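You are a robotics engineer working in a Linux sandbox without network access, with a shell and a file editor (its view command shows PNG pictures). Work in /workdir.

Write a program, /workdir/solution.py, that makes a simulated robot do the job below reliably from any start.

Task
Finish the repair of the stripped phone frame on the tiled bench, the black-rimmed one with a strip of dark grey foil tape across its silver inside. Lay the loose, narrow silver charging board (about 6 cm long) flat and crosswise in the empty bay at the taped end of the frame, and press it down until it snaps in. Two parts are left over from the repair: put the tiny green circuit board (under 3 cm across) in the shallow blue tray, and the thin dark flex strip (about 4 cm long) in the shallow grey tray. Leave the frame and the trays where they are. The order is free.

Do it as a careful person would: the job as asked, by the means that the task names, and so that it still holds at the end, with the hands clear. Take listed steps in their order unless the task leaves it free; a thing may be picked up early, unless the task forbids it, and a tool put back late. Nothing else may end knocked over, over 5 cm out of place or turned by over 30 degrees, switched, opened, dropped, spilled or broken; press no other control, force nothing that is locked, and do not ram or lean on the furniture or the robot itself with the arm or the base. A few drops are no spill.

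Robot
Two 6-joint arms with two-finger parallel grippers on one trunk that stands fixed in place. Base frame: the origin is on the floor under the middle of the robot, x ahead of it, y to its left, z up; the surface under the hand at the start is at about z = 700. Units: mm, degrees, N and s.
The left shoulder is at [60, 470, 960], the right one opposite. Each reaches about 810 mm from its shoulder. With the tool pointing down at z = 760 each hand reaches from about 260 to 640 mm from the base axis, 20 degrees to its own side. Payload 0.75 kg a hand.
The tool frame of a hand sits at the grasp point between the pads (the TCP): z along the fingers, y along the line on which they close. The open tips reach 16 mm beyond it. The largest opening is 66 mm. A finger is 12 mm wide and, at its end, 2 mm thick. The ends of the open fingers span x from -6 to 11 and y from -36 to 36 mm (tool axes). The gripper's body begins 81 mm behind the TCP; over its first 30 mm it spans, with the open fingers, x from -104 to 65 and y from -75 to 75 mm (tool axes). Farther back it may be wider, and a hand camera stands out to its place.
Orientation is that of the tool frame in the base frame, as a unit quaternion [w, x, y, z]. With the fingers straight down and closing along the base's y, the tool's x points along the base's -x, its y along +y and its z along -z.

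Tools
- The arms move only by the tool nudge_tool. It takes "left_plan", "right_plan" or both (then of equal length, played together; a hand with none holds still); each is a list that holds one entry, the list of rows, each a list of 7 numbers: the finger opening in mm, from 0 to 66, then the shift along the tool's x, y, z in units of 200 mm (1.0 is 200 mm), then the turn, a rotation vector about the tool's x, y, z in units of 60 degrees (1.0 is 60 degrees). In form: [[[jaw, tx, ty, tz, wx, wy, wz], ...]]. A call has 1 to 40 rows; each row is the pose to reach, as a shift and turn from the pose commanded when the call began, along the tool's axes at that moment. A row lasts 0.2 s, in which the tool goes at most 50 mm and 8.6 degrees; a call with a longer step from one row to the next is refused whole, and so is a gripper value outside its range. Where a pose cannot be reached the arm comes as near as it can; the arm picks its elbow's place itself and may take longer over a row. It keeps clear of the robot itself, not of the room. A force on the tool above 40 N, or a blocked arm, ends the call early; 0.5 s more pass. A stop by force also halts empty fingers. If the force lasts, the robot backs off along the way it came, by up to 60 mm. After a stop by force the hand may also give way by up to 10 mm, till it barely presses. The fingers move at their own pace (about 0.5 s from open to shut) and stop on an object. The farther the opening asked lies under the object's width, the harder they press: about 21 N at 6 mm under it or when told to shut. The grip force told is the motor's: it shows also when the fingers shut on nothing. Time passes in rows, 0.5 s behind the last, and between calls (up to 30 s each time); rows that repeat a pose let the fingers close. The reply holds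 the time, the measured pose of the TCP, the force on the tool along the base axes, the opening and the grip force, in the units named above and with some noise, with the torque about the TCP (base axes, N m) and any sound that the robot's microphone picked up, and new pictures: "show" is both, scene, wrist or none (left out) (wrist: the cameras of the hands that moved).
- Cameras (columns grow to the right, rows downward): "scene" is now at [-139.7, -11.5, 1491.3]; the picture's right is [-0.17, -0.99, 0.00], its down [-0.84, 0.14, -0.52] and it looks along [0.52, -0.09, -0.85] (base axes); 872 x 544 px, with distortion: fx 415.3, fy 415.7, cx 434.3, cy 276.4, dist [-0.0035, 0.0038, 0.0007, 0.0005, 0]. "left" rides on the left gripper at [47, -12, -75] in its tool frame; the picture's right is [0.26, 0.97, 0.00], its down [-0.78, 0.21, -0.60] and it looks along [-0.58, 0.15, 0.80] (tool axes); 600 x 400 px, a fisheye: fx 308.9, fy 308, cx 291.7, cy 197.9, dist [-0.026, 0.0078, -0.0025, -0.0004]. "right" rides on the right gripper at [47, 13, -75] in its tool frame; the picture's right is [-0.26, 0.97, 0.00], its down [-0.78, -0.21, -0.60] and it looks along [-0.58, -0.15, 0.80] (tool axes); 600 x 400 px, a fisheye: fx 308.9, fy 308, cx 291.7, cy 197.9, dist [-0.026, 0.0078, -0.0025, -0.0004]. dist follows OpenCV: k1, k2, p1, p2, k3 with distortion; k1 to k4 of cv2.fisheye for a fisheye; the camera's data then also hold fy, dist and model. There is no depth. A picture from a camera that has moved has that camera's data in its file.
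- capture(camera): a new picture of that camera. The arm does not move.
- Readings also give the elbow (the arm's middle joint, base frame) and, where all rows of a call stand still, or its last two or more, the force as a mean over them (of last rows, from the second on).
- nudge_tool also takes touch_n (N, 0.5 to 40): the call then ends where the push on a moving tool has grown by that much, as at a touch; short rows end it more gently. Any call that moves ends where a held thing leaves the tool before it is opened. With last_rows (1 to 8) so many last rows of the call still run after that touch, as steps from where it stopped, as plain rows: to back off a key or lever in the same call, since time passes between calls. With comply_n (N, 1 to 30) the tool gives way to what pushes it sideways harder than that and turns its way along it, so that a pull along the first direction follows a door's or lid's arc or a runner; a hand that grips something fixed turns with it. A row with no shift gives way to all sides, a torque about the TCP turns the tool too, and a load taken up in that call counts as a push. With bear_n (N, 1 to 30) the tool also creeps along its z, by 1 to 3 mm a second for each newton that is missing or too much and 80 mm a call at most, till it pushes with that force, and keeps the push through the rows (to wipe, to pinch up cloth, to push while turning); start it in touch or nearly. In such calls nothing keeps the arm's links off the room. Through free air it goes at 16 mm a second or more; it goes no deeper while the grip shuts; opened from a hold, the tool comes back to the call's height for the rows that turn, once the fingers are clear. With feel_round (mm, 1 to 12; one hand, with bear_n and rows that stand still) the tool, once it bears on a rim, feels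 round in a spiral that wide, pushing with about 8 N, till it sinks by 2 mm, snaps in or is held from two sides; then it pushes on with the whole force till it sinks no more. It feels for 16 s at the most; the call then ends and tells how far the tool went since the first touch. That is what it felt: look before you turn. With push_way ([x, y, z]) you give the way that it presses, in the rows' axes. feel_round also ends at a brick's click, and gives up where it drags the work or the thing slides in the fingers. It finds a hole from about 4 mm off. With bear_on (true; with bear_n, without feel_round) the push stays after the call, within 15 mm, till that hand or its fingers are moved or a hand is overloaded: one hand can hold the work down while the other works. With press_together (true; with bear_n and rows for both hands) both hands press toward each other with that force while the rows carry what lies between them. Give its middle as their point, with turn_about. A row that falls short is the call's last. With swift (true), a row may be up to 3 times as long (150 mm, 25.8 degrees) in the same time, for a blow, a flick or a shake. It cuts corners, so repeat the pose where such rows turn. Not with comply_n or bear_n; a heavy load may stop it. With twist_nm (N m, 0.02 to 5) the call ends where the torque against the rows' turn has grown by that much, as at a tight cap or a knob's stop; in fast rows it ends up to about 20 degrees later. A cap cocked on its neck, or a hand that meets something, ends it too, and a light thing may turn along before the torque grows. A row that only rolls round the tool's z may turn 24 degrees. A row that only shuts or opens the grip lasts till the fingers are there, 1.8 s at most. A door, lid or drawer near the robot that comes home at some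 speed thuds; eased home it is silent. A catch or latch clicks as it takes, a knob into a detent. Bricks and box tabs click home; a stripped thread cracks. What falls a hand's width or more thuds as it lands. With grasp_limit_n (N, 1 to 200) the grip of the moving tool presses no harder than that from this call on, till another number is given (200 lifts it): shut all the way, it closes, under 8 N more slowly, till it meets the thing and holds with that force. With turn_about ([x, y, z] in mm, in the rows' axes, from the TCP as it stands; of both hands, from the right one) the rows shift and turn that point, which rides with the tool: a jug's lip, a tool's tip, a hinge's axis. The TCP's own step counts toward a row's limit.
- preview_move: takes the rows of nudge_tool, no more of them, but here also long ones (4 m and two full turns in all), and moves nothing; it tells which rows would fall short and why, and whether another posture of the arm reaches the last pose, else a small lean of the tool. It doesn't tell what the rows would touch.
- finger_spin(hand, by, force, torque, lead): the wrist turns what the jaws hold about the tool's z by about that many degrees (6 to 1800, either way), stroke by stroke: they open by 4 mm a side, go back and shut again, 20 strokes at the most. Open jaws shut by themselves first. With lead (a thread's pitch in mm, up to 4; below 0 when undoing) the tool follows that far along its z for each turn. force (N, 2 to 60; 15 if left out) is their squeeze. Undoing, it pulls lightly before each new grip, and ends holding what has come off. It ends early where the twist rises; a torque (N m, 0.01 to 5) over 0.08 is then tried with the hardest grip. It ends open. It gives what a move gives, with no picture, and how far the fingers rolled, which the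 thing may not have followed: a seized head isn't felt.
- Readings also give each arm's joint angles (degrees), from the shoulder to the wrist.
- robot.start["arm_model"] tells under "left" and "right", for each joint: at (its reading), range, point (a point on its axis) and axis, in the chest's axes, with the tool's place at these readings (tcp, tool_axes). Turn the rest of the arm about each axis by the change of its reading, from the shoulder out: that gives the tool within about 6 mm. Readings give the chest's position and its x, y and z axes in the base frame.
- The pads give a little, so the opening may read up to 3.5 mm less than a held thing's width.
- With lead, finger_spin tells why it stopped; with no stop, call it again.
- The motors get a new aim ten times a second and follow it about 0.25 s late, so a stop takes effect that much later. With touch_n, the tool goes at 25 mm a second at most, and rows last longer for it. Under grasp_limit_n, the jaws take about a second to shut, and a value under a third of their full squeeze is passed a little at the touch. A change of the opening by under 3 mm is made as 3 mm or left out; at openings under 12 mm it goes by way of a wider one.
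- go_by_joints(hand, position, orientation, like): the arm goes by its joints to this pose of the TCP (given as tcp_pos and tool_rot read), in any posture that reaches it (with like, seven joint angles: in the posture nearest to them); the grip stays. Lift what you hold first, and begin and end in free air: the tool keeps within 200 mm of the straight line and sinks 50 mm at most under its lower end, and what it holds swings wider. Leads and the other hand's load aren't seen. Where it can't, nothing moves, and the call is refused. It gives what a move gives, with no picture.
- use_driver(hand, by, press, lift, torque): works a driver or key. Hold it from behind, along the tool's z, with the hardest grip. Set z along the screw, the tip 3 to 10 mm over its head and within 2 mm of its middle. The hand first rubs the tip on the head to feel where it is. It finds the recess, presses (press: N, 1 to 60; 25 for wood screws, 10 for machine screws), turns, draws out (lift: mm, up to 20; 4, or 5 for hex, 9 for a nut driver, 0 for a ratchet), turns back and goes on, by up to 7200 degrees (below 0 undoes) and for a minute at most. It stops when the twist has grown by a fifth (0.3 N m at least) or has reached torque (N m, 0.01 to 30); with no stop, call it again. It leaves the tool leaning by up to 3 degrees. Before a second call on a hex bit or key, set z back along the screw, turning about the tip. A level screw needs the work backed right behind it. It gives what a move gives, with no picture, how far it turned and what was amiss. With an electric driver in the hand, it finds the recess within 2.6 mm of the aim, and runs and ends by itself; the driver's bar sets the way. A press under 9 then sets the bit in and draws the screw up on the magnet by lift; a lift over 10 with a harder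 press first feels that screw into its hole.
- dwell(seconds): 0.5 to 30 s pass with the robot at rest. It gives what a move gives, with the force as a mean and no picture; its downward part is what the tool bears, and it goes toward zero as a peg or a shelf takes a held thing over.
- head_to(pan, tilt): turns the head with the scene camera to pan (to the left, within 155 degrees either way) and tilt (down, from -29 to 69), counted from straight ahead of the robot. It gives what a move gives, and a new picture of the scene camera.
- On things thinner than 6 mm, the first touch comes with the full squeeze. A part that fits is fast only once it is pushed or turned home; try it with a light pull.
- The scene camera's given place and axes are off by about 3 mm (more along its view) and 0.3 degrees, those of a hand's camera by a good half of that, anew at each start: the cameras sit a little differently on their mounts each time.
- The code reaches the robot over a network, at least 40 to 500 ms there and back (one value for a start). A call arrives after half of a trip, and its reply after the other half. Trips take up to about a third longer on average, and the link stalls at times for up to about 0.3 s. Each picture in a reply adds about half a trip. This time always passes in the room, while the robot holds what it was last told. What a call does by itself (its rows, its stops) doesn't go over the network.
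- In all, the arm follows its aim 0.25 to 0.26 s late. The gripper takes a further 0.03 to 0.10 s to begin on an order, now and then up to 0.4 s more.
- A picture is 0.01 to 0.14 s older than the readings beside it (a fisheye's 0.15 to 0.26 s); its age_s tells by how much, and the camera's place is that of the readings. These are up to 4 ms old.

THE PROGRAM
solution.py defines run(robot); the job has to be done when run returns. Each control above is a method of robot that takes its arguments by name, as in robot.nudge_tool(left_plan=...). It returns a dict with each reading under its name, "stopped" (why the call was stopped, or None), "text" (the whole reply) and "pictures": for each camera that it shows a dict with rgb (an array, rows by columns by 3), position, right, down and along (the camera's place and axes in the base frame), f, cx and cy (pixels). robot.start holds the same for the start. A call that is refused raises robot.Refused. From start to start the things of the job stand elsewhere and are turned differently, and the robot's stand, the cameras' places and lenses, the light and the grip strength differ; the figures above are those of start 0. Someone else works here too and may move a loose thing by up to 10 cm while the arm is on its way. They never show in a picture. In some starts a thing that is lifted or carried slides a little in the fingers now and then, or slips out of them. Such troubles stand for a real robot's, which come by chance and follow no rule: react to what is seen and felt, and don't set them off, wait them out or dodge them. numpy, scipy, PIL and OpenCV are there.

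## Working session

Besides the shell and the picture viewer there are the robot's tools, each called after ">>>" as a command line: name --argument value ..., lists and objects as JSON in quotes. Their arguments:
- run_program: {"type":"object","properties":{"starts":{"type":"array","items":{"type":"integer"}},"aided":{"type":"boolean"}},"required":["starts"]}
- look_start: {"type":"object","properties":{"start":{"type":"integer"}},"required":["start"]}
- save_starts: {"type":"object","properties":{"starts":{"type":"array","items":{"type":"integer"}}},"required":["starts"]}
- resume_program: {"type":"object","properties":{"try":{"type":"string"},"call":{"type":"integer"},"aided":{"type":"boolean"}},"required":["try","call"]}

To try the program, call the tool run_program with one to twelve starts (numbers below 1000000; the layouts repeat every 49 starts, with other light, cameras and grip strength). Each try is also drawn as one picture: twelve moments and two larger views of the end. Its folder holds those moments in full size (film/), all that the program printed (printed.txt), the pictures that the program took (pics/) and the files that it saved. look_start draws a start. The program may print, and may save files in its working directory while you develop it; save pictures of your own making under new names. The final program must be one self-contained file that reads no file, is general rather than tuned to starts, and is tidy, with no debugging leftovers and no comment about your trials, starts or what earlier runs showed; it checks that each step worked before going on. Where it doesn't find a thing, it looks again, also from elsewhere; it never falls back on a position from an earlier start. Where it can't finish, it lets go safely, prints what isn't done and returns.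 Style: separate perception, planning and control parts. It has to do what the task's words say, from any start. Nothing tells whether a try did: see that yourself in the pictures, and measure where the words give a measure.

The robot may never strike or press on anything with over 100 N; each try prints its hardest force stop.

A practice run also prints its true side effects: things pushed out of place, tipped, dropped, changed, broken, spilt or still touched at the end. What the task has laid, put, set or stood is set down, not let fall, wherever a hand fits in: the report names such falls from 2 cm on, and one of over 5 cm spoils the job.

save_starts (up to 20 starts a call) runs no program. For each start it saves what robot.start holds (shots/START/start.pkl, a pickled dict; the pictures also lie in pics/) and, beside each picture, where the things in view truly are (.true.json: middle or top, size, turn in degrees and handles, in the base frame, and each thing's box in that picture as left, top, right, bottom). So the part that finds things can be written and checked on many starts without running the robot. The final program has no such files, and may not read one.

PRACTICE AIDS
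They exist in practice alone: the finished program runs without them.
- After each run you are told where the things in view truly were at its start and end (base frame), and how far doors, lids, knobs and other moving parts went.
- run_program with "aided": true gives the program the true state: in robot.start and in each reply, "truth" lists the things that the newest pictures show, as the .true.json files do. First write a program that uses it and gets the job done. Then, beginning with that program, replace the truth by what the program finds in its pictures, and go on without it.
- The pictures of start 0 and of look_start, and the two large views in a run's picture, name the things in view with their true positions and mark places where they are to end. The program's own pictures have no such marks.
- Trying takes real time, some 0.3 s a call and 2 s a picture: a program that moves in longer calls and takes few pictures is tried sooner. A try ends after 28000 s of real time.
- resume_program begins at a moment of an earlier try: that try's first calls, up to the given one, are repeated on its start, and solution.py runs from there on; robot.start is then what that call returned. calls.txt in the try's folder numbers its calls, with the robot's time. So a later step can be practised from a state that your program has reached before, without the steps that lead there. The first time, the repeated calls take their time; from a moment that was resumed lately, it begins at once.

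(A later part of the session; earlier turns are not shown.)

View /workdir/runs/057_start47/film.png

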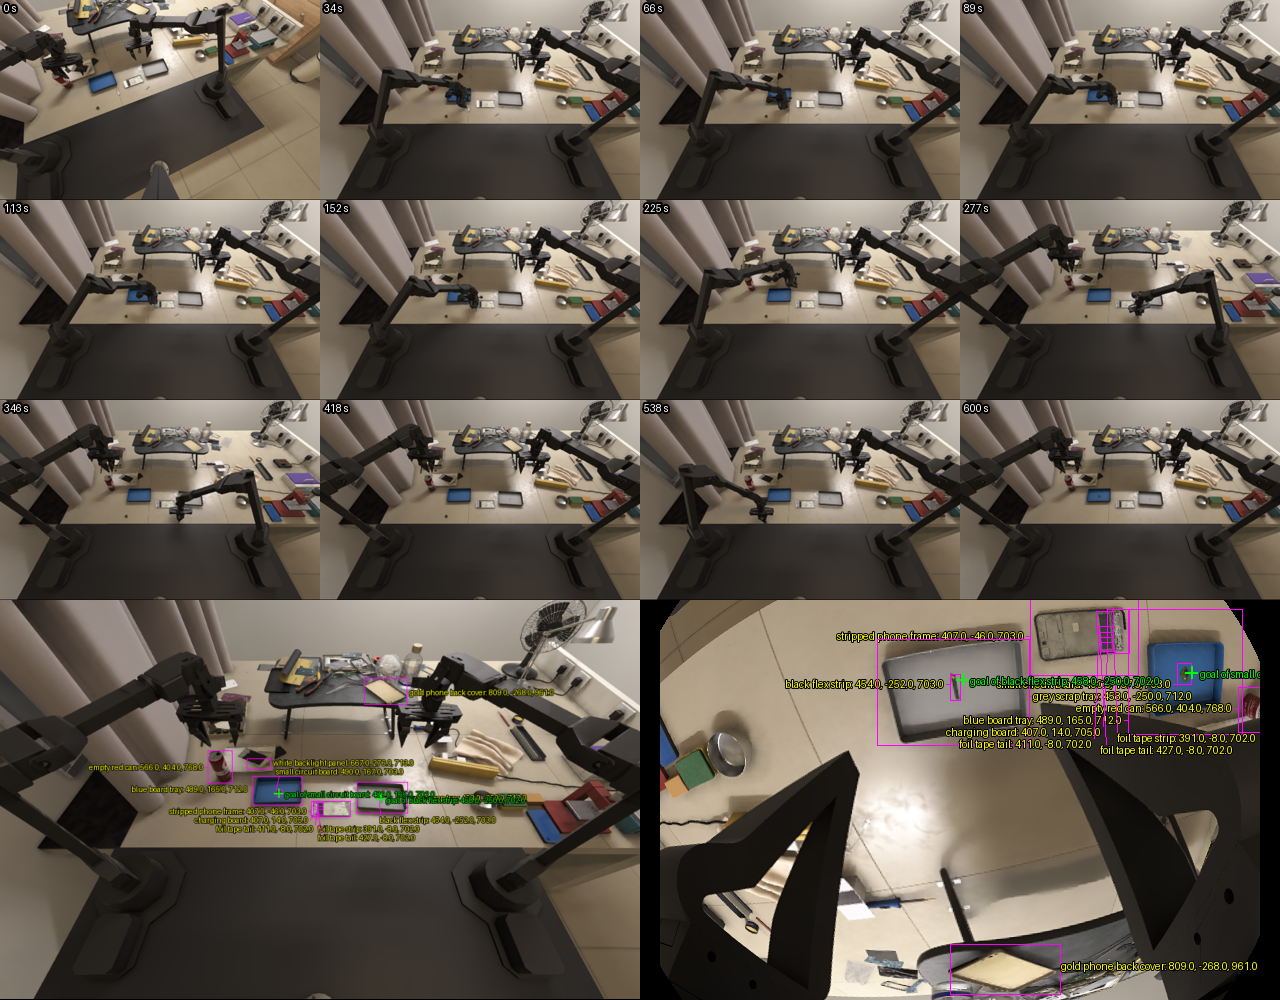

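```bash
cd /workdir; ls; wc -l src/*; md5sum solution.py; cat src/g_job.py
```

```text
__pycache__
build.sh
dev
pics
runs
shots
solution.py
src
src_v1
src_v2
src_v3
src_v4
src_v5
src_v6
src_v7
start0
tab.py
    68 src/a_head.py
   197 src/b_shapes.py
   545 src/c_percept.py
   117 src/d_kin.py
   446 src/e_plan.py
   199 src/f_control.py
   535 src/g_job.py
  2107 total
3bc66e51608d566a1dd2b61510c3a50f  solution.py
# ------------------------------------------------------------------ the job

SIDES = {"left": 1, "right": -1}
ATTEMPTS = 12  # at each of the three parts
SHOVES = 14    # to get a thin part over the bench's edge
SEATED = 0.9   # the most by which an end of the charging board may be felt to stand over its seat
FLAT = 1.2     # the most by which its middle may be seen to
# Each search looks from other places than the one before.
SEARCH_PANS = (20.0, -20.0, 10.0, -10.0)
SEARCH_SHIFTS = ((0, 0), (50, -55), (-40, 55), (50, 55), (-40, -55))


class Job:
    """The steps of the repair, each checked by what the cameras and the fingers tell."""

    def __init__(self, robot):
        self.robot, self.world = robot, World()
        self.arms = {side: Arm(robot, side) for side in SIDES}
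        self.chains = {side: arm.chain for side, arm in self.arms.items()}
        self.carried = None   # the hold on the part in hand, and a safe place to lay it down
        self.pans, self.shifts = cycle(SEARCH_PANS), cycle(SEARCH_SHIFTS)
        for arm in self.arms.values():
            arm.engage()

    # ---- getting about

    def travel(self, arm, tip, rot):
        """Go to a pose over whatever lies between, and no higher than need be with a part in hand."""
        points, pace, ignore = hand_points(max(arm.jaw, arm.gap)), 20.0, ()
        height = 14 if np.linalg.norm(tip - arm.tip) < 80 else 70
        if self.carried and self.carried[0].side == arm.side:
            hold, source = self.carried
            at, facing = hold.pose(source)
            load = (source.shape.corners() @ yawed(source.yaw).T + source.origin - at) @ facing
            points, height, pace, ignore = np.vstack([points, load]), min(height, 22), 10.0, (source.shape.thing,)
        for corner, facing in plan_travel(self.world, arm.chain, arm.joints, tip, rot, height, points, ignore):
            if not arm.is_at(corner, facing, 4.0, 4.0):
                arm.move(corner, facing, pace if np.linalg.norm(corner - arm.tip) > 40 else 7.0)

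    def hover(self, arm, tip, rot):
        """Go to a pose, open the fingers as wide as there is room for, and take a picture."""
        rooms = {jaw: self.world.room(tip + hand_points(jaw) @ rot.T) for jaw in (WIDE, 45.0, 30.0, 15.0)}
        jaw = next(jaw for jaw, room in rooms.items() if room >= min(9.0, rooms[15.0]))
        arm.jaw = min(arm.jaw, jaw)
        self.travel(arm, tip, rot)
        arm.jaw = jaw
        return arm.look()

    def park(self, arm):
        """Take a hand out of the other one's way and out of the head camera's view."""
        spot = np.array([380.0, SIDES[arm.side] * 260.0, BENCH_Z + 340])
        if np.linalg.norm(arm.tip - spot) > 30:
            if arm.tip[2] < BENCH_Z + 160:
                arm.move(np.r_[arm.tip[:2], BENCH_Z + 170], arm.rot, 20.0)
            arm.move(spot, hand_rotation(0), 30.0)

    def take_turn(self, side):
        for other in self.arms.values():
            if other.side != side:
                self.park(other)
        return self.arms[side]

    # ---- finding things

    def overview(self, pan=0.0):
        """Look over the bench with the head camera; give the places at which each thing may lie."""
        for arm in self.arms.values():
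            self.park(arm)
        picture = Picture(self.robot.head_to(pan=pan, tilt=54.0)["pictures"]["scene"])
        self.world.cans = find_cans(picture) or self.world.cans
        plain, hints = survey(picture)
        for place in plain:
            if place.shape in LARGE or place.shape not in self.world.places:
                self.world.note(place)
        return hints

    def locate(self, arm, picture, known, radius, ground=BENCH):
        """Where a hand's picture shows a thing near a known place, or None. It may jut over the bench's edge."""
        def possible(place):
            turned = abs(wrap(place.yaw - known.yaw)) > 60
            return self.world.is_free(place) and not (known is self.world.places.get(FRAME) and turned)

        place = arm.eye.locate(picture, known, radius, possible, ground)
        if place is None and self.world.edge is not None and known.x < self.world.edge + 25:
            place = arm.eye.locate(picture.inside(self.world.edge), known, radius, possible, ground)
        self.see_trays(arm, picture)
        return place

    def see_trays(self, arm, picture):
        """Set right the places of the trays near a hand; the head camera tells them only roughly."""
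        for tray in TRAYS:
            if tray in self.world.places and self.world.places[tray].clearance(arm.tip) < 90:
                self.world.note(locate_tray(picture, self.world.places[tray]))
                trace("tray", self.world.places[tray], terr(arm, self.world.places[tray]))

    def locate_by_frame(self, arm, picture, known, radius):
        """Where a hand's picture shows the charging board on the frame, leaning on it or right beside it, or None."""
        with suppress(Lost):   # the board may hide too much of it
            self.see(arm, FRAME, 25, picture)
        place = locate_on_frame(picture, known.origin, radius)
        return place and (place if BOARD in self.world.lifted else replace(place, z=BENCH_Z))

    def see(self, arm, shape, radius, picture=None, ground=BENCH):
        """Find a thing again in the hand's picture, within radius of where it was."""
        picture, known = picture or arm.look(), self.world.places[shape]
        by_frame = shape is BOARD and self.world.frame_gap(known) < 8
        place = None if by_frame and known.z > BENCH_Z else self.locate(arm, picture, known, radius, ground)
        if place is None and by_frame:
            place = self.locate_by_frame(arm, picture, known, min(radius, 40))
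        if place is None:
            raise Lost(shape)
        self.world.note(place)
        trace("saw", place, terr(arm, place))
        return place

    def hints(self, shape):
        """Where to look for a lost thing: where it was, where the head camera suggests, then everywhere."""
        if shape in self.world.places:
            yield self.world.places[shape]
        if shape is BOARD and shape in self.world.lifted:
            yield from (Place(shape, *self.world.places[FRAME].point(x)[:2], 0.0) for x in (-60, 0, 60))
        for pan in (0.0, next(self.pans)):
            yield from self.overview(pan)[shape]
        shift = next(self.shifts)
        for y, x in product((0, 160, -160, 320, -320), (330, 480)):
            yield Place(shape, x + shift[0], y + shift[1], 0.0)

    def search(self, hint, heights):
        """Look around a hint with a hand's camera: on the frame, the bench and in the trays. None if nothing shows."""
        arm, places = self.take_turn("left" if hint.y > 0 else "right"), self.world.places
        picture = self.hover(arm, *plan_view(self.world, arm.chain, hint.origin, heights))
        near = [shape for shape in LARGE
                if hint.shape.thing not in LARGE and shape in places and places[shape].clearance(hint.origin) < 60]
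        floors = [(BENCH_Z + TRAY_FLOOR, tray.paint[-1][1]) for tray in near if tray in TRAYS]
        for z, ground in [(BENCH_Z, BENCH), *floors]:
            if place := self.locate(arm, picture, replace(hint, z=z), 130, ground):
                return place
        return self.locate_by_frame(arm, picture, hint, 50) if hint.shape is BOARD and FRAME in near else None

    def find(self, shape):
        """Search for a thing until a hand's camera shows it, and a small one again from close by."""
        for hint in self.hints(shape):
            place = self.search(hint, (90, 170))
            if place and shape not in LARGE:
                place = self.search(place, (45, 90, 170))
            if place:
                self.world.note(place)
                trace("found", place, [terr(arm, place) for arm in self.arms.values()])
                return
        raise Trouble(f"the {shape.name} is nowhere to be seen")

    def find_edge(self, side):
        """Look for the bench's front edge with a hand's camera, unless it is known."""
        for y in (180.0, 260.0, 100.0):
            if self.world.edge is None:
                arm = self.take_turn(side)
                picture = self.hover(arm, np.array([285.0, SIDES[side] * y, BENCH_Z + 90]), hand_rotation(0.0, -35.0))
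                limits = [self.world.places[shape].x - 40 for shape in LARGE if shape in self.world.places]
                self.world.edge = arm.eye.bench_edge(picture, 170.0, min(limits + [400.0]))
        if self.world.edge is None:
            raise Trouble("the bench's front edge is nowhere to be seen")

    # ---- taking and setting down

    def approach(self, part, goals, ignore):
        """Bring the best hand over a part; give its hold, the goal, and whether that is only a stop on the way."""
        for _ in range(4):
            planned = self.world.places[part]
            cost, hold, goal = plan_transfer(self.world, self.chains, planned, goals, ignore)
            relay = False
            if cost > 2 * RELAY_COST:
                self.find_edge(plan_side(self.chains, planned))
                stops = relay_goals(self.world, self.chains, part, goals, ignore)
                detour = plan_transfer(self.world, self.chains, planned, stops, ignore)
                if relay := detour[0] + RELAY_COST < cost:
                    cost, hold, goal = detour
            if hold is None:
                raise Trouble(f"neither hand can take the {part.name} to its place")
            trace("PLAN", cost, relay, hold, goal)
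            self.world.tried.append((hold, planned))
            arm = self.take_turn(hold.side)
            tip, rot = hold.pose(planned)
            place = self.see(arm, part, 130, self.hover(arm, tip + 40 * UP, rot))
            if is_near(place, planned, 25, 15):
                return hold, goal, relay
        raise Trouble(f"the {part.name} does not stay in its place")

    def close_in(self, part, hold):
        """From above a part, bring the open fingers down around it by sight."""
        arm = self.arms[hold.side]
        arm.jaw = hold.jaw
        tip, rot = hold.pose(self.world.places[part])
        arm.move(tip + 6 * UP, rot, 4.0)
        for _ in range(4):
            with suppress(Lost):   # from so near the fingers may hide it
                tip, rot = hold.pose(self.see(arm, part, 6))
            if arm.is_at(tip + 5 * UP, rot, 0.9, 2.5):
                break
            arm.settle(tip + 5 * UP, rot, 0.6, 2.0)
        arm.touch_down(tip - 1.5 * UP, rot)
        trace("down", arm.tip - tip, turn_vector(arm.rot @ rot.T), arm.force)

    def holding(self):
        """Whether the fingers press on something as wide as the part. The grip may slacken for a moment."""
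        hold = self.carried[0]
        arm = self.arms[hold.side]
        for _ in range(2):
            if arm.squeeze > 2.5 and max(arm.jaw + 0.3, hold.grip.width - 3.5) < arm.gap < hold.grip.width + 3:
                return True
            arm.play([arm.aim])
        return False

    def check_grip(self):
        trace("grip", (arm := self.arms[self.carried[0].side]).gap, arm.squeeze, tinfo(arm, self.carried[1].shape))
        if not self.holding():
            raise Trouble(f"the fingers do not hold the {self.carried[1].shape.name}")

    def pick(self, part, goals, ignore=()):
        """Pinch a part with a hold that suits one of the goals; by way of a stop on the bench if need be."""
        for _ in range(3):
            hold, goal, relay = self.approach(part, goals, ignore)
            arm, (tip, rot) = self.arms[hold.side], hold.pose(self.world.places[part])
            self.see(arm, part, 12, self.hover(arm, tip + 16 * UP, rot))
            self.close_in(part, hold)
            self.carried = (hold, self.world.places[part])
            arm.pinch(hold.grip.width, 6.0 if part is BOARD else 3.0)
            self.check_grip()
            self.world.lifted.add(part)
            arm.rise(12.0, 3.0)
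            self.check_grip()
            if not relay:
                return goal
            self.set_down(goal)
        raise Trouble(f"neither hand can take the {part.name} to its place")

    def set_down(self, goal):
        """Lay the part in hand down at goal and let go."""
        hold = self.carried[0]
        arm, (tip, rot) = self.arms[hold.side], hold.pose(goal)
        self.travel(arm, tip + 14 * UP, rot)
        self.check_grip()
        arm.touch_down(tip - 5.5 * UP, rot, 3.0)
        trace("set down", arm.tip - tip, arm.force, tinfo(arm, goal.shape))
        arm.grip(hold.grip.width + 4.0)   # opened wider down here, the fingers would drag a tray along
        arm.rise(5.0, 2.0)
        self.world.note(goal)
        self.let_go(25.0)

    def let_go(self, rise=30.0):
        hold, self.carried = self.carried[0], None
        arm = self.arms[hold.side]
        arm.grip(hold.jaw)
        arm.rise(rise, 5.0)

    # ---- the left-over parts

    def inspect_near_edge(self, planner, part, expected):
        """See the edge and a part near it in one picture. A part that is expected there may be lost in the shade."""
        arm = self.take_turn(planner.side)
        planner.choose_lean(arm.eye.read_pose)
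        picture = self.hover(arm, *planner.view(self.world.places[part]))
        for first in (True, False):
            edge = arm.eye.bench_edge(picture, self.world.edge - 22, self.world.edge + 22)
            if edge is None:
                self.world.edge = None
                raise Trouble("the bench's front edge is not where it was")
            self.world.edge = edge
            if first:
                try:
                    self.see(arm, part, 12, picture.inside(edge))
                except Lost:
                    trace("UNSEEN", tinfo(arm, part))
                    if not expected:
                        raise
        trace("EDGE", self.world.edge, "lean", planner.lean, "inside", self.world.places[part].x - self.world.edge, tinfo(arm, part))

    def shove(self, part, shove, look):
        """Turn a part between loose fingers or drag it under shut ones; with look, see it again just before."""
        hold, goal = shove.hold, shove.goal
        arm, place = self.take_turn(hold.side), self.world.places[part]
        trace("SHOVE", hold, goal)
        if look:
            tip, rot = hold.pose(place)
            seen = self.see(arm, part, 20, self.hover(arm, tip + 14 * UP, rot))
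            if seen.shape is not place.shape or not is_near(seen, place, 8, 12):
                return
            place = seen
        tip, rot = hold.pose(place)
        arm.jaw = hold.jaw if shove.gap else 0.0
        arm.move(tip + 6 * UP, rot, 4.0)
        arm.settle(tip + 5 * UP, rot, 0.7, 2.0)
        arm.touch_down(tip - 2 * UP, rot)
        trace("down", arm.tip - tip, turn_vector(arm.rot @ rot.T), arm.force)
        if shove.gap:
            arm.grip(shove.gap)
            arm.twist(shove.sweep)
            arm.grip(hold.jaw)
        else:
            start = arm.tip
            arm.slide(start + goal.origin - place.origin, rot, 4.0)
            goal = Place(place.shape, *(place.origin + arm.tip - start)[:2], place.yaw)
            trace("touch z", arm.tip[2] - tip[2])
            arm.eye.correct(2, np.clip(tip[2] - arm.tip[2], -3.0, 3.0), 0.3)
        self.world.note(goal)
        arm.rise(14.0)
        trace("shoved", goal, terr(arm, goal))

    def work_to_edge(self, planner, part):
        """Shove a thin part, looking after each shove, till it juts squarely over the bench's edge."""
        place = self.world.places[part]
        planner.choose_lean(self.arms[planner.side].eye.read_pose)
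        arm = self.take_turn(plan_side(self.chains, place))
        self.see(arm, part, 130, self.hover(arm, *planner.first_view(arm.chain, place)))
        outward, shove = False, None
        for count in range(SHOVES):
            if planner.is_near(self.world.places[part]):
                self.inspect_near_edge(planner, part, outward)
            elif count:
                self.see(arm, part, 25, self.hover(arm, arm.tip, arm.rot))
            before, place = place, self.world.places[part]
            if shove:
                planner.learn(before, shove, place)
            if place.shape not in OVERHANGS:
                raise Trouble(f"the {part.name} stands on its edge")
            shove = planner.next_step(place, count < 5)
            if shove is None:
                return
            arm, outward = self.arms[shove.hold.side], shove.goal.x < planner.waiting_x - 10
            self.shove(part, shove, not outward and place.x > self.world.edge + 25)
        raise Trouble(f"the {part.name} does not come to lie right at the bench's edge")

    def take_at_edge(self, planner, part):
        """Pinch the end of a part that juts over the edge, and bring it back over the bench."""
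        place = self.world.places[part]
        hold = planner.bite(place)
        arm, (tip, rot) = self.arms[hold.side], hold.pose(place)
        arm.jaw = hold.jaw
        for spot in (tip - out * heading(0.0) for out in (0.0, 1.5, 3.0)):
            arm.move(spot + 8 * UP, rot, 4.0)
            arm.settle(spot + 7 * UP, rot, 0.7, 1.5)
            arm.move(spot + 0.3 * UP, rot, 1.5)
            arm.settle(spot, rot, 0.9, 0.5)
            trace("BITE", arm.miss(spot, rot), arm.force, tinfo(arm, part))
            if arm.is_at(spot, rot, 2.5, 1.2):
                break
        else:
            raise Trouble("the fingers do not get down beside the bench's edge")
        self.carried = (replace(hold, grip=replace(hold.grip, z=0.0)), replace(place, x=max(planner.waiting_x, 265.0)))
        arm.grip(hold.grip.width - 3.0)
        self.check_grip()
        arm.rise(BITE + 4.0, 2.0)
        arm.move(hold.pose(self.carried[1])[0] + (BITE + 7.0) * UP, rot, 8.0)
        self.check_grip()

    def in_tray(self, part, tray):
        return self.world.places[tray].clearance(self.world.places[part].origin) < -12

    def spot_in_tray(self, part, tray):
        """Where in a tray the part in hand is best laid down."""
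        hold, source = self.carried
        goals = tray_goals(part, self.world.places[tray])
        goal = plan_goal(self.world, self.chains[hold.side], hold, source, goals, (part,))[1]
        if goal is None:
            raise Trouble(f"the {tray.name} is out of reach")
        return goal

    def sort(self, part, tray):
        """Put a left-over part in its tray."""
        if self.in_tray(part, tray):
            return
        place = self.world.places[part]
        if place.shape in OVERHANGS and place.z == BENCH_Z:
            planner = EdgePlanner(self.world, self.chains, plan_side(self.chains, self.world.places[tray]), tray)
            self.find_edge(planner.side)
            self.work_to_edge(planner, part)
            self.take_at_edge(planner, part)
        else:
            self.pick(part, tray_goals(part, self.world.places[tray]))
        hold = self.carried[0]
        arm, (tip, rot) = self.arms[hold.side], hold.pose(self.spot_in_tray(part, tray))
        self.travel(arm, tip + 32 * UP, rot)
        self.see_trays(arm, arm.look())
        self.set_down(self.spot_in_tray(part, tray))
        self.see(arm, part, 40, self.hover(arm, arm.tip, arm.rot), tray.paint[-1][1])
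        self.overview()
        if not self.in_tray(part, tray):
            raise Trouble(f"the {part.name} is not in the {tray.name}")

    # ---- the charging board

    def sight_bay(self, arm, board, radius):
        """See the board in the hand and the frame in one picture; give the place of the board's seat."""
        picture = arm.look()
        self.check_grip()
        if not board.follow(arm.eye, picture):
            raise Trouble("the charging board does not show in the hand")
        bay = bay_place(self.see(arm, FRAME, radius, picture))
        trace("over bay", bay.local(board.pose(arm.tip, arm.rot)[1]), wrap(yaw_of(board.pose(arm.tip, arm.rot)[0]) - bay.yaw), tr(arm))
        return bay

    def lay_board(self):
        """Take the charging board by its socket, set it on the catches by sight and push it in."""
        bay = self.pick(BOARD, [(0.0, bay_place(self.world.places[FRAME]))], (FRAME,))
        hold, source = self.carried
        arm, board = self.arms[hold.side], BoardInHand(source, *hold.pose(source))
        board.follow(arm.eye, arm.look())
        self.travel(arm, *board.hand_pose(bay, 22.0))
        bay = self.sight_bay(arm, board, 110)
        for _ in range(6):
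            arm.move(*board.hand_pose(bay, 11.0), 4.0)
            bay = self.sight_bay(arm, board, 10)
            arm.settle(*board.hand_pose(bay, 10.0), 1.0, 2.2)
            arm.lower(*board.hand_pose(bay, 5.5))
            bay = self.sight_bay(arm, board, 10)
            along, across, _ = np.abs(bay.local(board.pose(arm.tip, arm.rot)[1]))
            if along < 1.2 and across < 1.5:
                break
            arm.rise(6.0, 2.0)
        try:
            arm.lower(*board.hand_pose(bay, 1.5))
            arm.press(24.0)
            trace("pressed", arm.miss(*board.hand_pose(bay, 0)), arm.force, tr(arm))
        finally:
            self.world.note(bay)
            self.let_go(16.0)
        self.check_bay(arm)

    def check_bay(self, arm):
        self.see(arm, BOARD, 25, self.hover(arm, arm.tip, arm.rot))
        if not self.in_bay():
            raise Trouble("the charging board does not lie in the bay")

    def in_bay(self, rise=np.inf):
        """Whether the charging board was last seen in the bay, no higher than rise over its seat."""
        bay, board = bay_place(self.world.places[FRAME]), self.world.places[BOARD]
        along, across, height = bay.local(board.origin)
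        trace("inspect", bay.local(board.origin), wrap(board.yaw - bay.yaw))
        return abs(along) < 2.2 and abs(across) < 3.2 and height < rise and abs(wrap(board.yaw - bay.yaw)) < 7

    def snapped(self):
        """Whether the charging board has been heard to snap in, and not to pop out again."""
        return sum(arm.snaps for arm in self.arms.values()) > 0

    def touch(self, arm, tip, rot):
        """Set the shut fingertips down on a point."""
        arm.jaw = 0.0
        arm.move(tip + 9 * UP, rot, 6.0)
        arm.settle(tip + 8 * UP, rot, 0.8, 2.0)
        arm.touch_down(tip - 3 * UP, rot, 2.5)

    def press_end(self, grips, force):
        """Press one end of the charging board under its catch; tell how high it then stands over its seat."""
        hold, beside = plan_press(self.world, self.chains, bay_place(self.world.places[FRAME]), grips,
                                  lambda side, tip, rot: self.arms[side].miss(tip, rot))
        arm = self.take_turn(hold.side)
        tip, rot = hold.pose(bay_place(self.world.places[FRAME]))
        bay = bay_place(self.see(arm, FRAME, 25, self.hover(arm, tip + 16 * UP, rot)))
        self.touch(arm, *beside.pose(bay))
        floor = arm.miss(*beside.pose(bay))[2]
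        arm.rise(12.0)
        self.touch(arm, *hold.pose(bay))
        trace("on end", hold, beside.grip.x, beside.grip.y, floor, floor - arm.miss(*hold.pose(bay))[2], arm.force, tr(arm))
        arm.press(force)
        height = floor - arm.miss(*hold.pose(bay))[2]
        trace("pressed end", height, arm.miss(*hold.pose(bay))[:2], arm.force, tr(arm))
        arm.rise(14.0)
        self.check_bay(arm)
        return height

    def fit_board(self, board, frame):
        """Lay the charging board in the bay and press it home. If it neither snaps nor sinks, lay it afresh."""
        for count in range(3):
            if not self.snapped() and (count or not self.in_bay()):
                self.lay_board()
            high = BOARD_ENDS
            for force in (26.0, 32.0):
                high = [end for end in high
                        if not (self.snapped() and self.in_bay(FLAT)) and self.press_end(end, force) > SEATED]
            if self.snapped() or not high:
                return
        raise Trouble(f"the {board.name} does not snap into the {frame.name}")

    # ---- the whole

    def recover(self):
        """Lay down what is still in hand where it came from, and get the hands off the bench."""
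        if self.carried and self.holding():
            self.set_down(self.carried[1])
        elif self.carried:
            hold, source = self.carried
            self.world.note(replace(source, x=self.arms[hold.side].tip[0], y=self.arms[hold.side].tip[1]))
            self.let_go()
        for arm in self.arms.values():
            if arm.tip[2] < BENCH_Z + 12:
                arm.rise(20.0)

    def carry_out(self, step, part, home):
        """Do a step, looking afresh and trying again where it fails; give what went wrong last, if it never worked."""
        lost = None
        for _ in range(ATTEMPTS):
            try:
                self.recover()
                if lost is None:
                    self.overview()
                    lost = [shape for shape in (home, part) if shape not in self.world.places]
                while lost:
                    self.find(lost[0])
                    del lost[0]
                step(part, home)
                return None
            except Exception as trouble:
                trace("TROUBLE", repr(trouble) if isinstance(trouble, Trouble) else __import__("traceback").format_exc())
                reason = str(trouble)
                if lost == []:
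                    lost = list(dict.fromkeys([getattr(trouble, "shape", part), part]))
        return reason

    def withdraw(self):
        """Let go of anything in hand, and take both hands away from the bench."""
        for _ in range(ATTEMPTS):
            with suppress(Trouble, self.robot.Refused):
                self.recover()
                for arm in self.arms.values():
                    self.park(arm)
                return
        print("Not done: the hands are not clear of the bench.")


def work(robot):
    job = Job(robot)
    for step, part, home in ((job.fit_board, BOARD, FRAME), (job.sort, STRIP, GREY_TRAY), (job.sort, GREEN, BLUE_TRAY)):
        reason = job.carry_out(step, part, home)
        if reason is not None:
            print(f"Not done: putting the {part.name} in the {home.name} ({reason}).")
    job.withdraw()
```

```bash
cd /workdir; cat src/f_control.py; ls runs/057_start47 runs/057_start47/pics | head -120; grep -n "" runs/057_start47/calls.txt | head -100 | cut -c1-200
```

```text
# ------------------------------------------------------------------ control

BASE, SHOULDER, WRIST = 0, 1, (3, 4, 5)   # which of the moving joints


class Arm:
    """One arm, moved so that it ends where it is meant to in spite of its soft, sticky joints.

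    Each joint only follows once its aim leads by LAG. A move adds that lead in the direction of
    travel and takes it away again at the end, so that the arm rests without creeping.
    """

    GIVE = np.array([0.28, 0.38, 0.24, 1.0, 0.5, 1.5])      # degrees per N m

    def __init__(self, robot, side):
        self.robot, self.side = robot, side
        self.chain, self.eye = Chain(side, robot.start), HandEye(side, robot.start)
        self.jaw, self.snaps = WIDE, 0
        self.read(robot.start)
        self.aim = self.joints.copy()

    def read(self, reply):
        self.reply = reply
        tcp, self.read_rot = tool_reading(reply, self.side)
        self.read_tip = tcp + self.read_rot @ TIP
        told = np.array(reply[self.side + "_joint angles"])[Chain.MOVING]
        exact = self.chain.inverse(self.read_tip, self.read_rot, told)
        self.joints = told if exact is None else exact
        self.gap, self.squeeze = reply[self.side + "_finger_gap"], reply[self.side + "_finger_force"]
        heard = str(reply.get("heard"))
        self.snaps += heard.count("snap") - heard.count("pop")
        self.force = np.array(reply.get(self.side + "_mean force") or reply[self.side + "_force"], float)

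    @property
    def tip(self):
        return self.eye.true_pose(self.read_tip, self.read_rot)[0]

    @property
    def rot(self):
        return self.eye.true_pose(self.read_tip, self.read_rot)[1]

    def engage(self):
        """Command the pose that the arm stands in, so that the aims from here on are known exactly."""
        self.aim = self.joints.copy()
        tip, rot, _ = self.chain.forward(self.aim)
        x, y, z, w = Rotation.from_matrix(rot).as_quat().tolist()
        self.read(self.robot.go_by_joints(hand=self.side, position=(tip - rot @ TIP).tolist(), orientation=[w, x, y, z],
                                          like=list(self.reply[self.side + "_joint angles"])))

    def play(self, aims, show=False, **options):
        """Send one row for each set of joint aims, and more rows between those that lie far apart."""
        steps = zip([self.aim, *aims], aims)
        aims = [aim for old, new in steps for aim in np.linspace(old, new, 1 + self.chain.rows(old, new))[1:]]
        while aims:
            tip, rot, _ = self.chain.forward(self.aim)
            rows = []
            for aim in aims[:40]:
                to_tip, to_rot, _ = self.chain.forward(aim)
                shift, spin = rot.T @ (to_tip - to_rot @ TIP - tip + rot @ TIP), turn_vector(rot.T @ to_rot)
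                if np.linalg.norm(spin) > 160:
                    break
                rows.append([float(self.jaw), *(shift / 200).tolist(), *(spin / 60).tolist()])
            self.aim, aims = aims[len(rows) - 1], aims[len(rows):]
            if show and not aims:
                options["show"] = "wrist"
            self.read(self.robot.nudge_tool(**{self.side + "_plan": [rows]}, **options))
            stop = self.reply["stopped"]
            if stop:
                self.engage()
                raise Trouble(f"the {self.side} arm was stopped: {stop}")

    def route(self, tip, rot, pace):
        return self.chain.straight(self.joints, *self.eye.read_pose(tip, rot), pace)

    def leads(self, way):
        """The aims that take the joints along a way, the lead first."""
        steps = np.diff(way, axis=0)
        sense = np.clip(steps * len(steps) / 0.06, -1, 1)
        aims = []
        for joints, share in zip(way, [0.8 * sense[0], *sense]):
            sag, lag = self.chain.softness(joints)
            aims.append(joints - sag + share * lag)
        return aims

    def resting(self, joints):
        return joints - self.chain.softness(joints)[0]

    def move(self, tip, rot, pace=16.0):
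        """Go straight to a pose, pace mm in each row, and rest there."""
        way = self.route(tip, rot, pace)
        aims = self.leads(way)
        self.play(aims + [aims[-1]] * 3 + [self.resting(way[-1])])
        trace("move", self.side, tip, "miss", self.tip - tip)

    def miss(self, tip, rot):
        return np.r_[tip - self.tip, turn_vector(rot @ self.rot.T)]

    def is_at(self, tip, rot, within, height):
        """Whether the hand misses a pose by less than so many mm sideways and degrees, and less than height upward."""
        miss = np.abs(self.miss(tip, rot))
        in_line = (miss[3:] < within + np.array([0.8, 0.8, 0.2])).all()
        return np.hypot(*miss[:2]) < within and miss[2] < height and in_line

    def leading(self, step, share=1.0):
        """The aims that make the joints take a small step."""
        sag, lag = self.chain.softness(self.joints + step)
        return self.joints + step - sag + share * lag * np.clip(step / 0.06, -1, 1)

    def settle(self, tip, rot, within, height):
        """Edge toward a nearby pose till the hand is there, making up for what each step falls short."""
        share, last, extra = np.full(6, 0.75), np.zeros(6), np.zeros(6)
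        for _ in range(8):
            if self.is_at(tip, rot, within, height):
                break
            step = self.chain.step(self.joints, self.miss(tip, rot), range(6))
            stuck, goal = np.abs(step) > 0.6 * np.abs(last), self.joints + step
            share, last = np.where(step * last > 0, np.minimum(share + 0.1 * stuck, 1.2), 0.75), step
            self.play([self.leading(step, share) + extra] * 6 + [self.resting(goal) + extra / 2])
            extra = (0.6 * extra + 0.5 * (goal - self.joints)) * np.isin(range(6), (BASE, *WRIST))
        trace("settled", self.miss(tip, rot))

    def lower(self, tip, rot):
        """Let the hand down toward a pose in short steps, the wrist keeping it in line, till something bears it."""
        top, stalls = self.tip[2], 0
        for count in range(12):
            miss, height = self.miss(tip, rot), self.tip[2]
            if miss[2] > -0.5 or stalls == 2:
                break
            step = self.chain.step(self.joints, np.r_[miss[:2], max(miss[2], -1.4), miss[3:]], (SHOULDER, *WRIST))
            aim = self.leading(step, 0.85)
            if count:
                aim[SHOULDER] = self.aim[SHOULDER] + step[SHOULDER]
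            self.play([aim] * 3)
            stalls = stalls + 1 if top - 1 > self.tip[2] > height - 0.3 else 0
            trace("lower", self.miss(tip, rot))

    def pushing(self, joints, force):
        """The aims with which the arm pushes straight down with so many N."""
        torques = np.degrees(self.chain.forward(joints)[2][:3].T @ (-force * UP)) / 1000
        return self.resting(joints) + self.GIVE * torques

    def touch_down(self, tip, rot, pace=2.0):
        """Go slowly to a pose just under a surface, and lean on it lightly."""
        way = self.route(tip, rot, pace)
        aims = self.leads(way)
        self.play(aims + [aims[-1]] * 2 + [self.pushing(way[-1], 2.5)] * 3)

    def slide(self, tip, rot, force):
        """Move over a surface while bearing on it, and creep on till friction lets the fingertips arrive."""
        goal, ahead = np.r_[tip[:2], self.tip[2] - 1.5], tip[:2] - self.tip[:2]
        way = self.route(goal, rot, 3.0)
        sense = np.clip((way[-1] - way[0]) / 0.2, -1, 1)
        aims = [self.pushing(joints, force) + sense * self.chain.softness(joints)[1] for joints in way]
        self.play([self.pushing(self.joints, force)] * 2 + aims + [aims[-1]] * 2)
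        for _ in range(10):
            miss = tip[:2] - self.tip[:2]
            trace("creep", miss, self.tip[2])
            if np.linalg.norm(ahead) < 1.5 or miss @ ahead < 0.5 * np.linalg.norm(ahead):
                break
            step = np.r_[miss * min(0.85, 6.0 / np.linalg.norm(miss)), np.zeros(4)]
            self.play([self.aim + np.linalg.solve(self.chain.forward(self.joints)[2], step)] * 3)
        self.play([self.pushing(self.joints, force / 2)] * 2)

    def twist(self, angle):
        """Turn the upright hand with its last joint alone, while the fingertips bear lightly on the bench."""
        roll = np.eye(6)[5] * np.sign(self.chain.links(self.joints)[0][5] @ UP)
        aim = self.pushing(self.joints, 2.5)
        self.play([aim + roll * part for part in [*np.linspace(0.0, angle, 2 + int(abs(angle) / 5)), angle]])

    def press(self, limit):
        """Push straight down on what the fingertips touch, ever harder till it snaps or limit is read, and ease off."""
        joints, snaps, force = self.joints, self.snaps, 3.0
        while self.snaps <= snaps and self.force[2] < limit - 2 and force < limit + 8:
            more = min(7.0, 0.8 * (limit - self.force[2]))
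            self.play([self.pushing(joints, force + more * share) for share in (0.35, 0.7, 1.0, 1.0, 1.0)])
            force += more
            trace("press", force, self.force, self.tip[2], tr(self))
        self.play([self.pushing(self.joints, part) for part in [*np.arange(force - 6, 3.0, -6.0), 2.5, 2.5]])

    def grip(self, jaw):
        self.jaw = jaw
        self.play([self.aim] * 4)

    def pinch(self, width, squeeze):
        """Close on a low thing in two stages, bearing down so that the fingertips stay at its foot."""
        for jaw in (width + 3.3, max(0.0, width - squeeze)):
            self.play([self.pushing(self.joints, 7.0)] * 3)
            trace("pinch", self.tip[2])
            self.grip(jaw)
        self.play([self.pushing(self.joints, 2.5)] * 2)

    def rise(self, height, pace=4.0):
        self.move(self.tip + height * UP, self.rot, pace)

    def look(self):
        self.play([self.aim], show=True)
        return self.eye.picture(self.reply)


runs/057_start47:
calls.txt
film
film.png
pics
printed.txt
solution.py

runs/057_start47/pics:
000_left.json
000_left.png
000_right.json
000_right.png
000_scene.json
000_scene.png
006_scene.json
006_scene.png
010_left.json
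010_left.png
014_left.json
014_left.png
017_left.json
017_left.png
023_left.json
023_left.png
034_left.json
034_left.png
038_left.json
038_left.png
041_left.json
041_left.png
051_left.json
051_left.png
070_left.json
070_left.png
074_left.json
074_left.png
089_left.json
089_left.png
093_left.json
093_left.png
113_left.json
113_left.png
117_scene.json
117_scene.png
120_right.json
120_right.png
122_right.json
122_right.png
125_right.json
125_right.png
135_right.json
135_right.png
137_right.json
137_right.png
146_right.json
146_right.png
148_right.json
148_right.png
159_right.json
159_right.png
171_right.json
171_right.png
180_right.json
180_right.png
190_right.json
190_right.png
198_right.json
198_right.png
201_scene.json
201_scene.png
202_scene.json
202_scene.png
206_left.json
206_left.png
209_left.json
209_left.png
216_left.json
216_left.png
218_left.json
218_left.png
228_left.json
228_left.png
240_left.json
240_left.png
250_left.json
250_left.png
259_left.json
259_left.png
269_left.json
269_left.png
273_scene.json
273_scene.png
1:1 0.9 s go_by_joints
2:2 1.8 s go_by_joints
3:3 4.1 s nudge_tool
4:4 7.0 s nudge_tool
5:5 8.5 s head_to
6:6 25.3 s nudge_tool
7:7 28.2 s nudge_tool
8:8 29.1 s nudge_tool
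9:9 34.2 s nudge_tool
10:10 36.7 s nudge_tool
11:11 37.8 s nudge_tool
12:12 41.6 s nudge_tool
13:13 42.5 s nudge_tool
14:14 45.7 s nudge_tool
15:15 47.8 s nudge_tool
16:16 49.9 s nudge_tool
17:17 52.0 s nudge_tool
18:18 52.9 s nudge_tool
19:19 56.5 s nudge_tool
20:20 57.8 s nudge_tool
21:21 59.5 s nudge_tool
22:22 60.8 s nudge_tool
23:23 62.5 s nudge_tool
24:24 63.6 s nudge_tool
25:25 66.1 s nudge_tool
26:26 67.0 s nudge_tool
27:27 69.3 s nudge_tool
28:28 72.8 s nudge_tool
29:29 73.7 s nudge_tool
30:30 78.4 s nudge_tool
31:31 79.3 s nudge_tool
32:32 82.3 s nudge_tool
33:33 83.7 s nudge_tool
34:34 85.0 s nudge_tool
35:35 86.2 s nudge_tool
36:36 87.5 s nudge_tool
37:37 88.8 s nudge_tool
38:38 90.1 s nudge_tool
39:39 91.0 s nudge_tool
40:40 94.2 s nudge_tool
41:41 95.5 s nudge_tool
42:42 96.8 s nudge_tool
43:43 98.1 s nudge_tool
44:44 99.4 s nudge_tool
45:45 100.7 s nudge_tool
46:46 102.0 s nudge_tool
47:47 103.7 s nudge_tool
48:48 105.4 s nudge_tool
49:49 107.1 s nudge_tool
50:50 108.6 s nudge_tool
51:51 110.2 s nudge_tool
52:52 112.8 s nudge_tool
53:53 114.7 s nudge_tool
54:54 116.0 s nudge_tool
55:55 127.8 s nudge_tool
56:56 130.3 s nudge_tool
57:57 131.2 s nudge_tool
58:58 135.8 s nudge_tool
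59:59 138.7 s nudge_tool
60:60 141.0 s nudge_tool
61:61 143.7 s nudge_tool
62:62 145.8 s nudge_tool
63:63 148.7 s nudge_tool
64:64 150.4 s nudge_tool
65:65 152.1 s nudge_tool
66:66 153.8 s nudge_tool
67:67 155.5 s nudge_tool
68:68 158.2 s nudge_tool
69:69 159.5 s nudge_tool
70:70 170.6 s nudge_tool
71:71 173.0 s nudge_tool
72:72 173.8 s nudge_tool
73:73 178.4 s nudge_tool
74:74 180.5 s nudge_tool
75:75 182.6 s nudge_tool
76:76 184.7 s nudge_tool
77:77 186.8 s nudge_tool
78:78 189.7 s nudge_tool
79:79 192.0 s nudge_tool
80:80 194.7 s nudge_tool
81:81 197.6 s nudge_tool
82:82 199.3 s nudge_tool
83:83 201.0 s nudge_tool
84:84 202.7 s nudge_tool
85:85 204.4 s nudge_tool
86:86 206.9 s nudge_tool
87:87 209.1 s nudge_tool
88:88 211.4 s nudge_tool
89:89 212.4 s nudge_tool
90:90 224.7 s nudge_tool
91:91 230.4 s nudge_tool
92:92 231.6 s head_to
93:93 245.8 s nudge_tool
94:94 246.7 s nudge_tool
95:95 249.8 s nudge_tool
96:96 250.7 s nudge_tool
97:97 258.9 s nudge_tool
98:98 259.8 s nudge_tool
99:99 262.9 s nudge_tool
100:100 265.0 s nudge_tool
```

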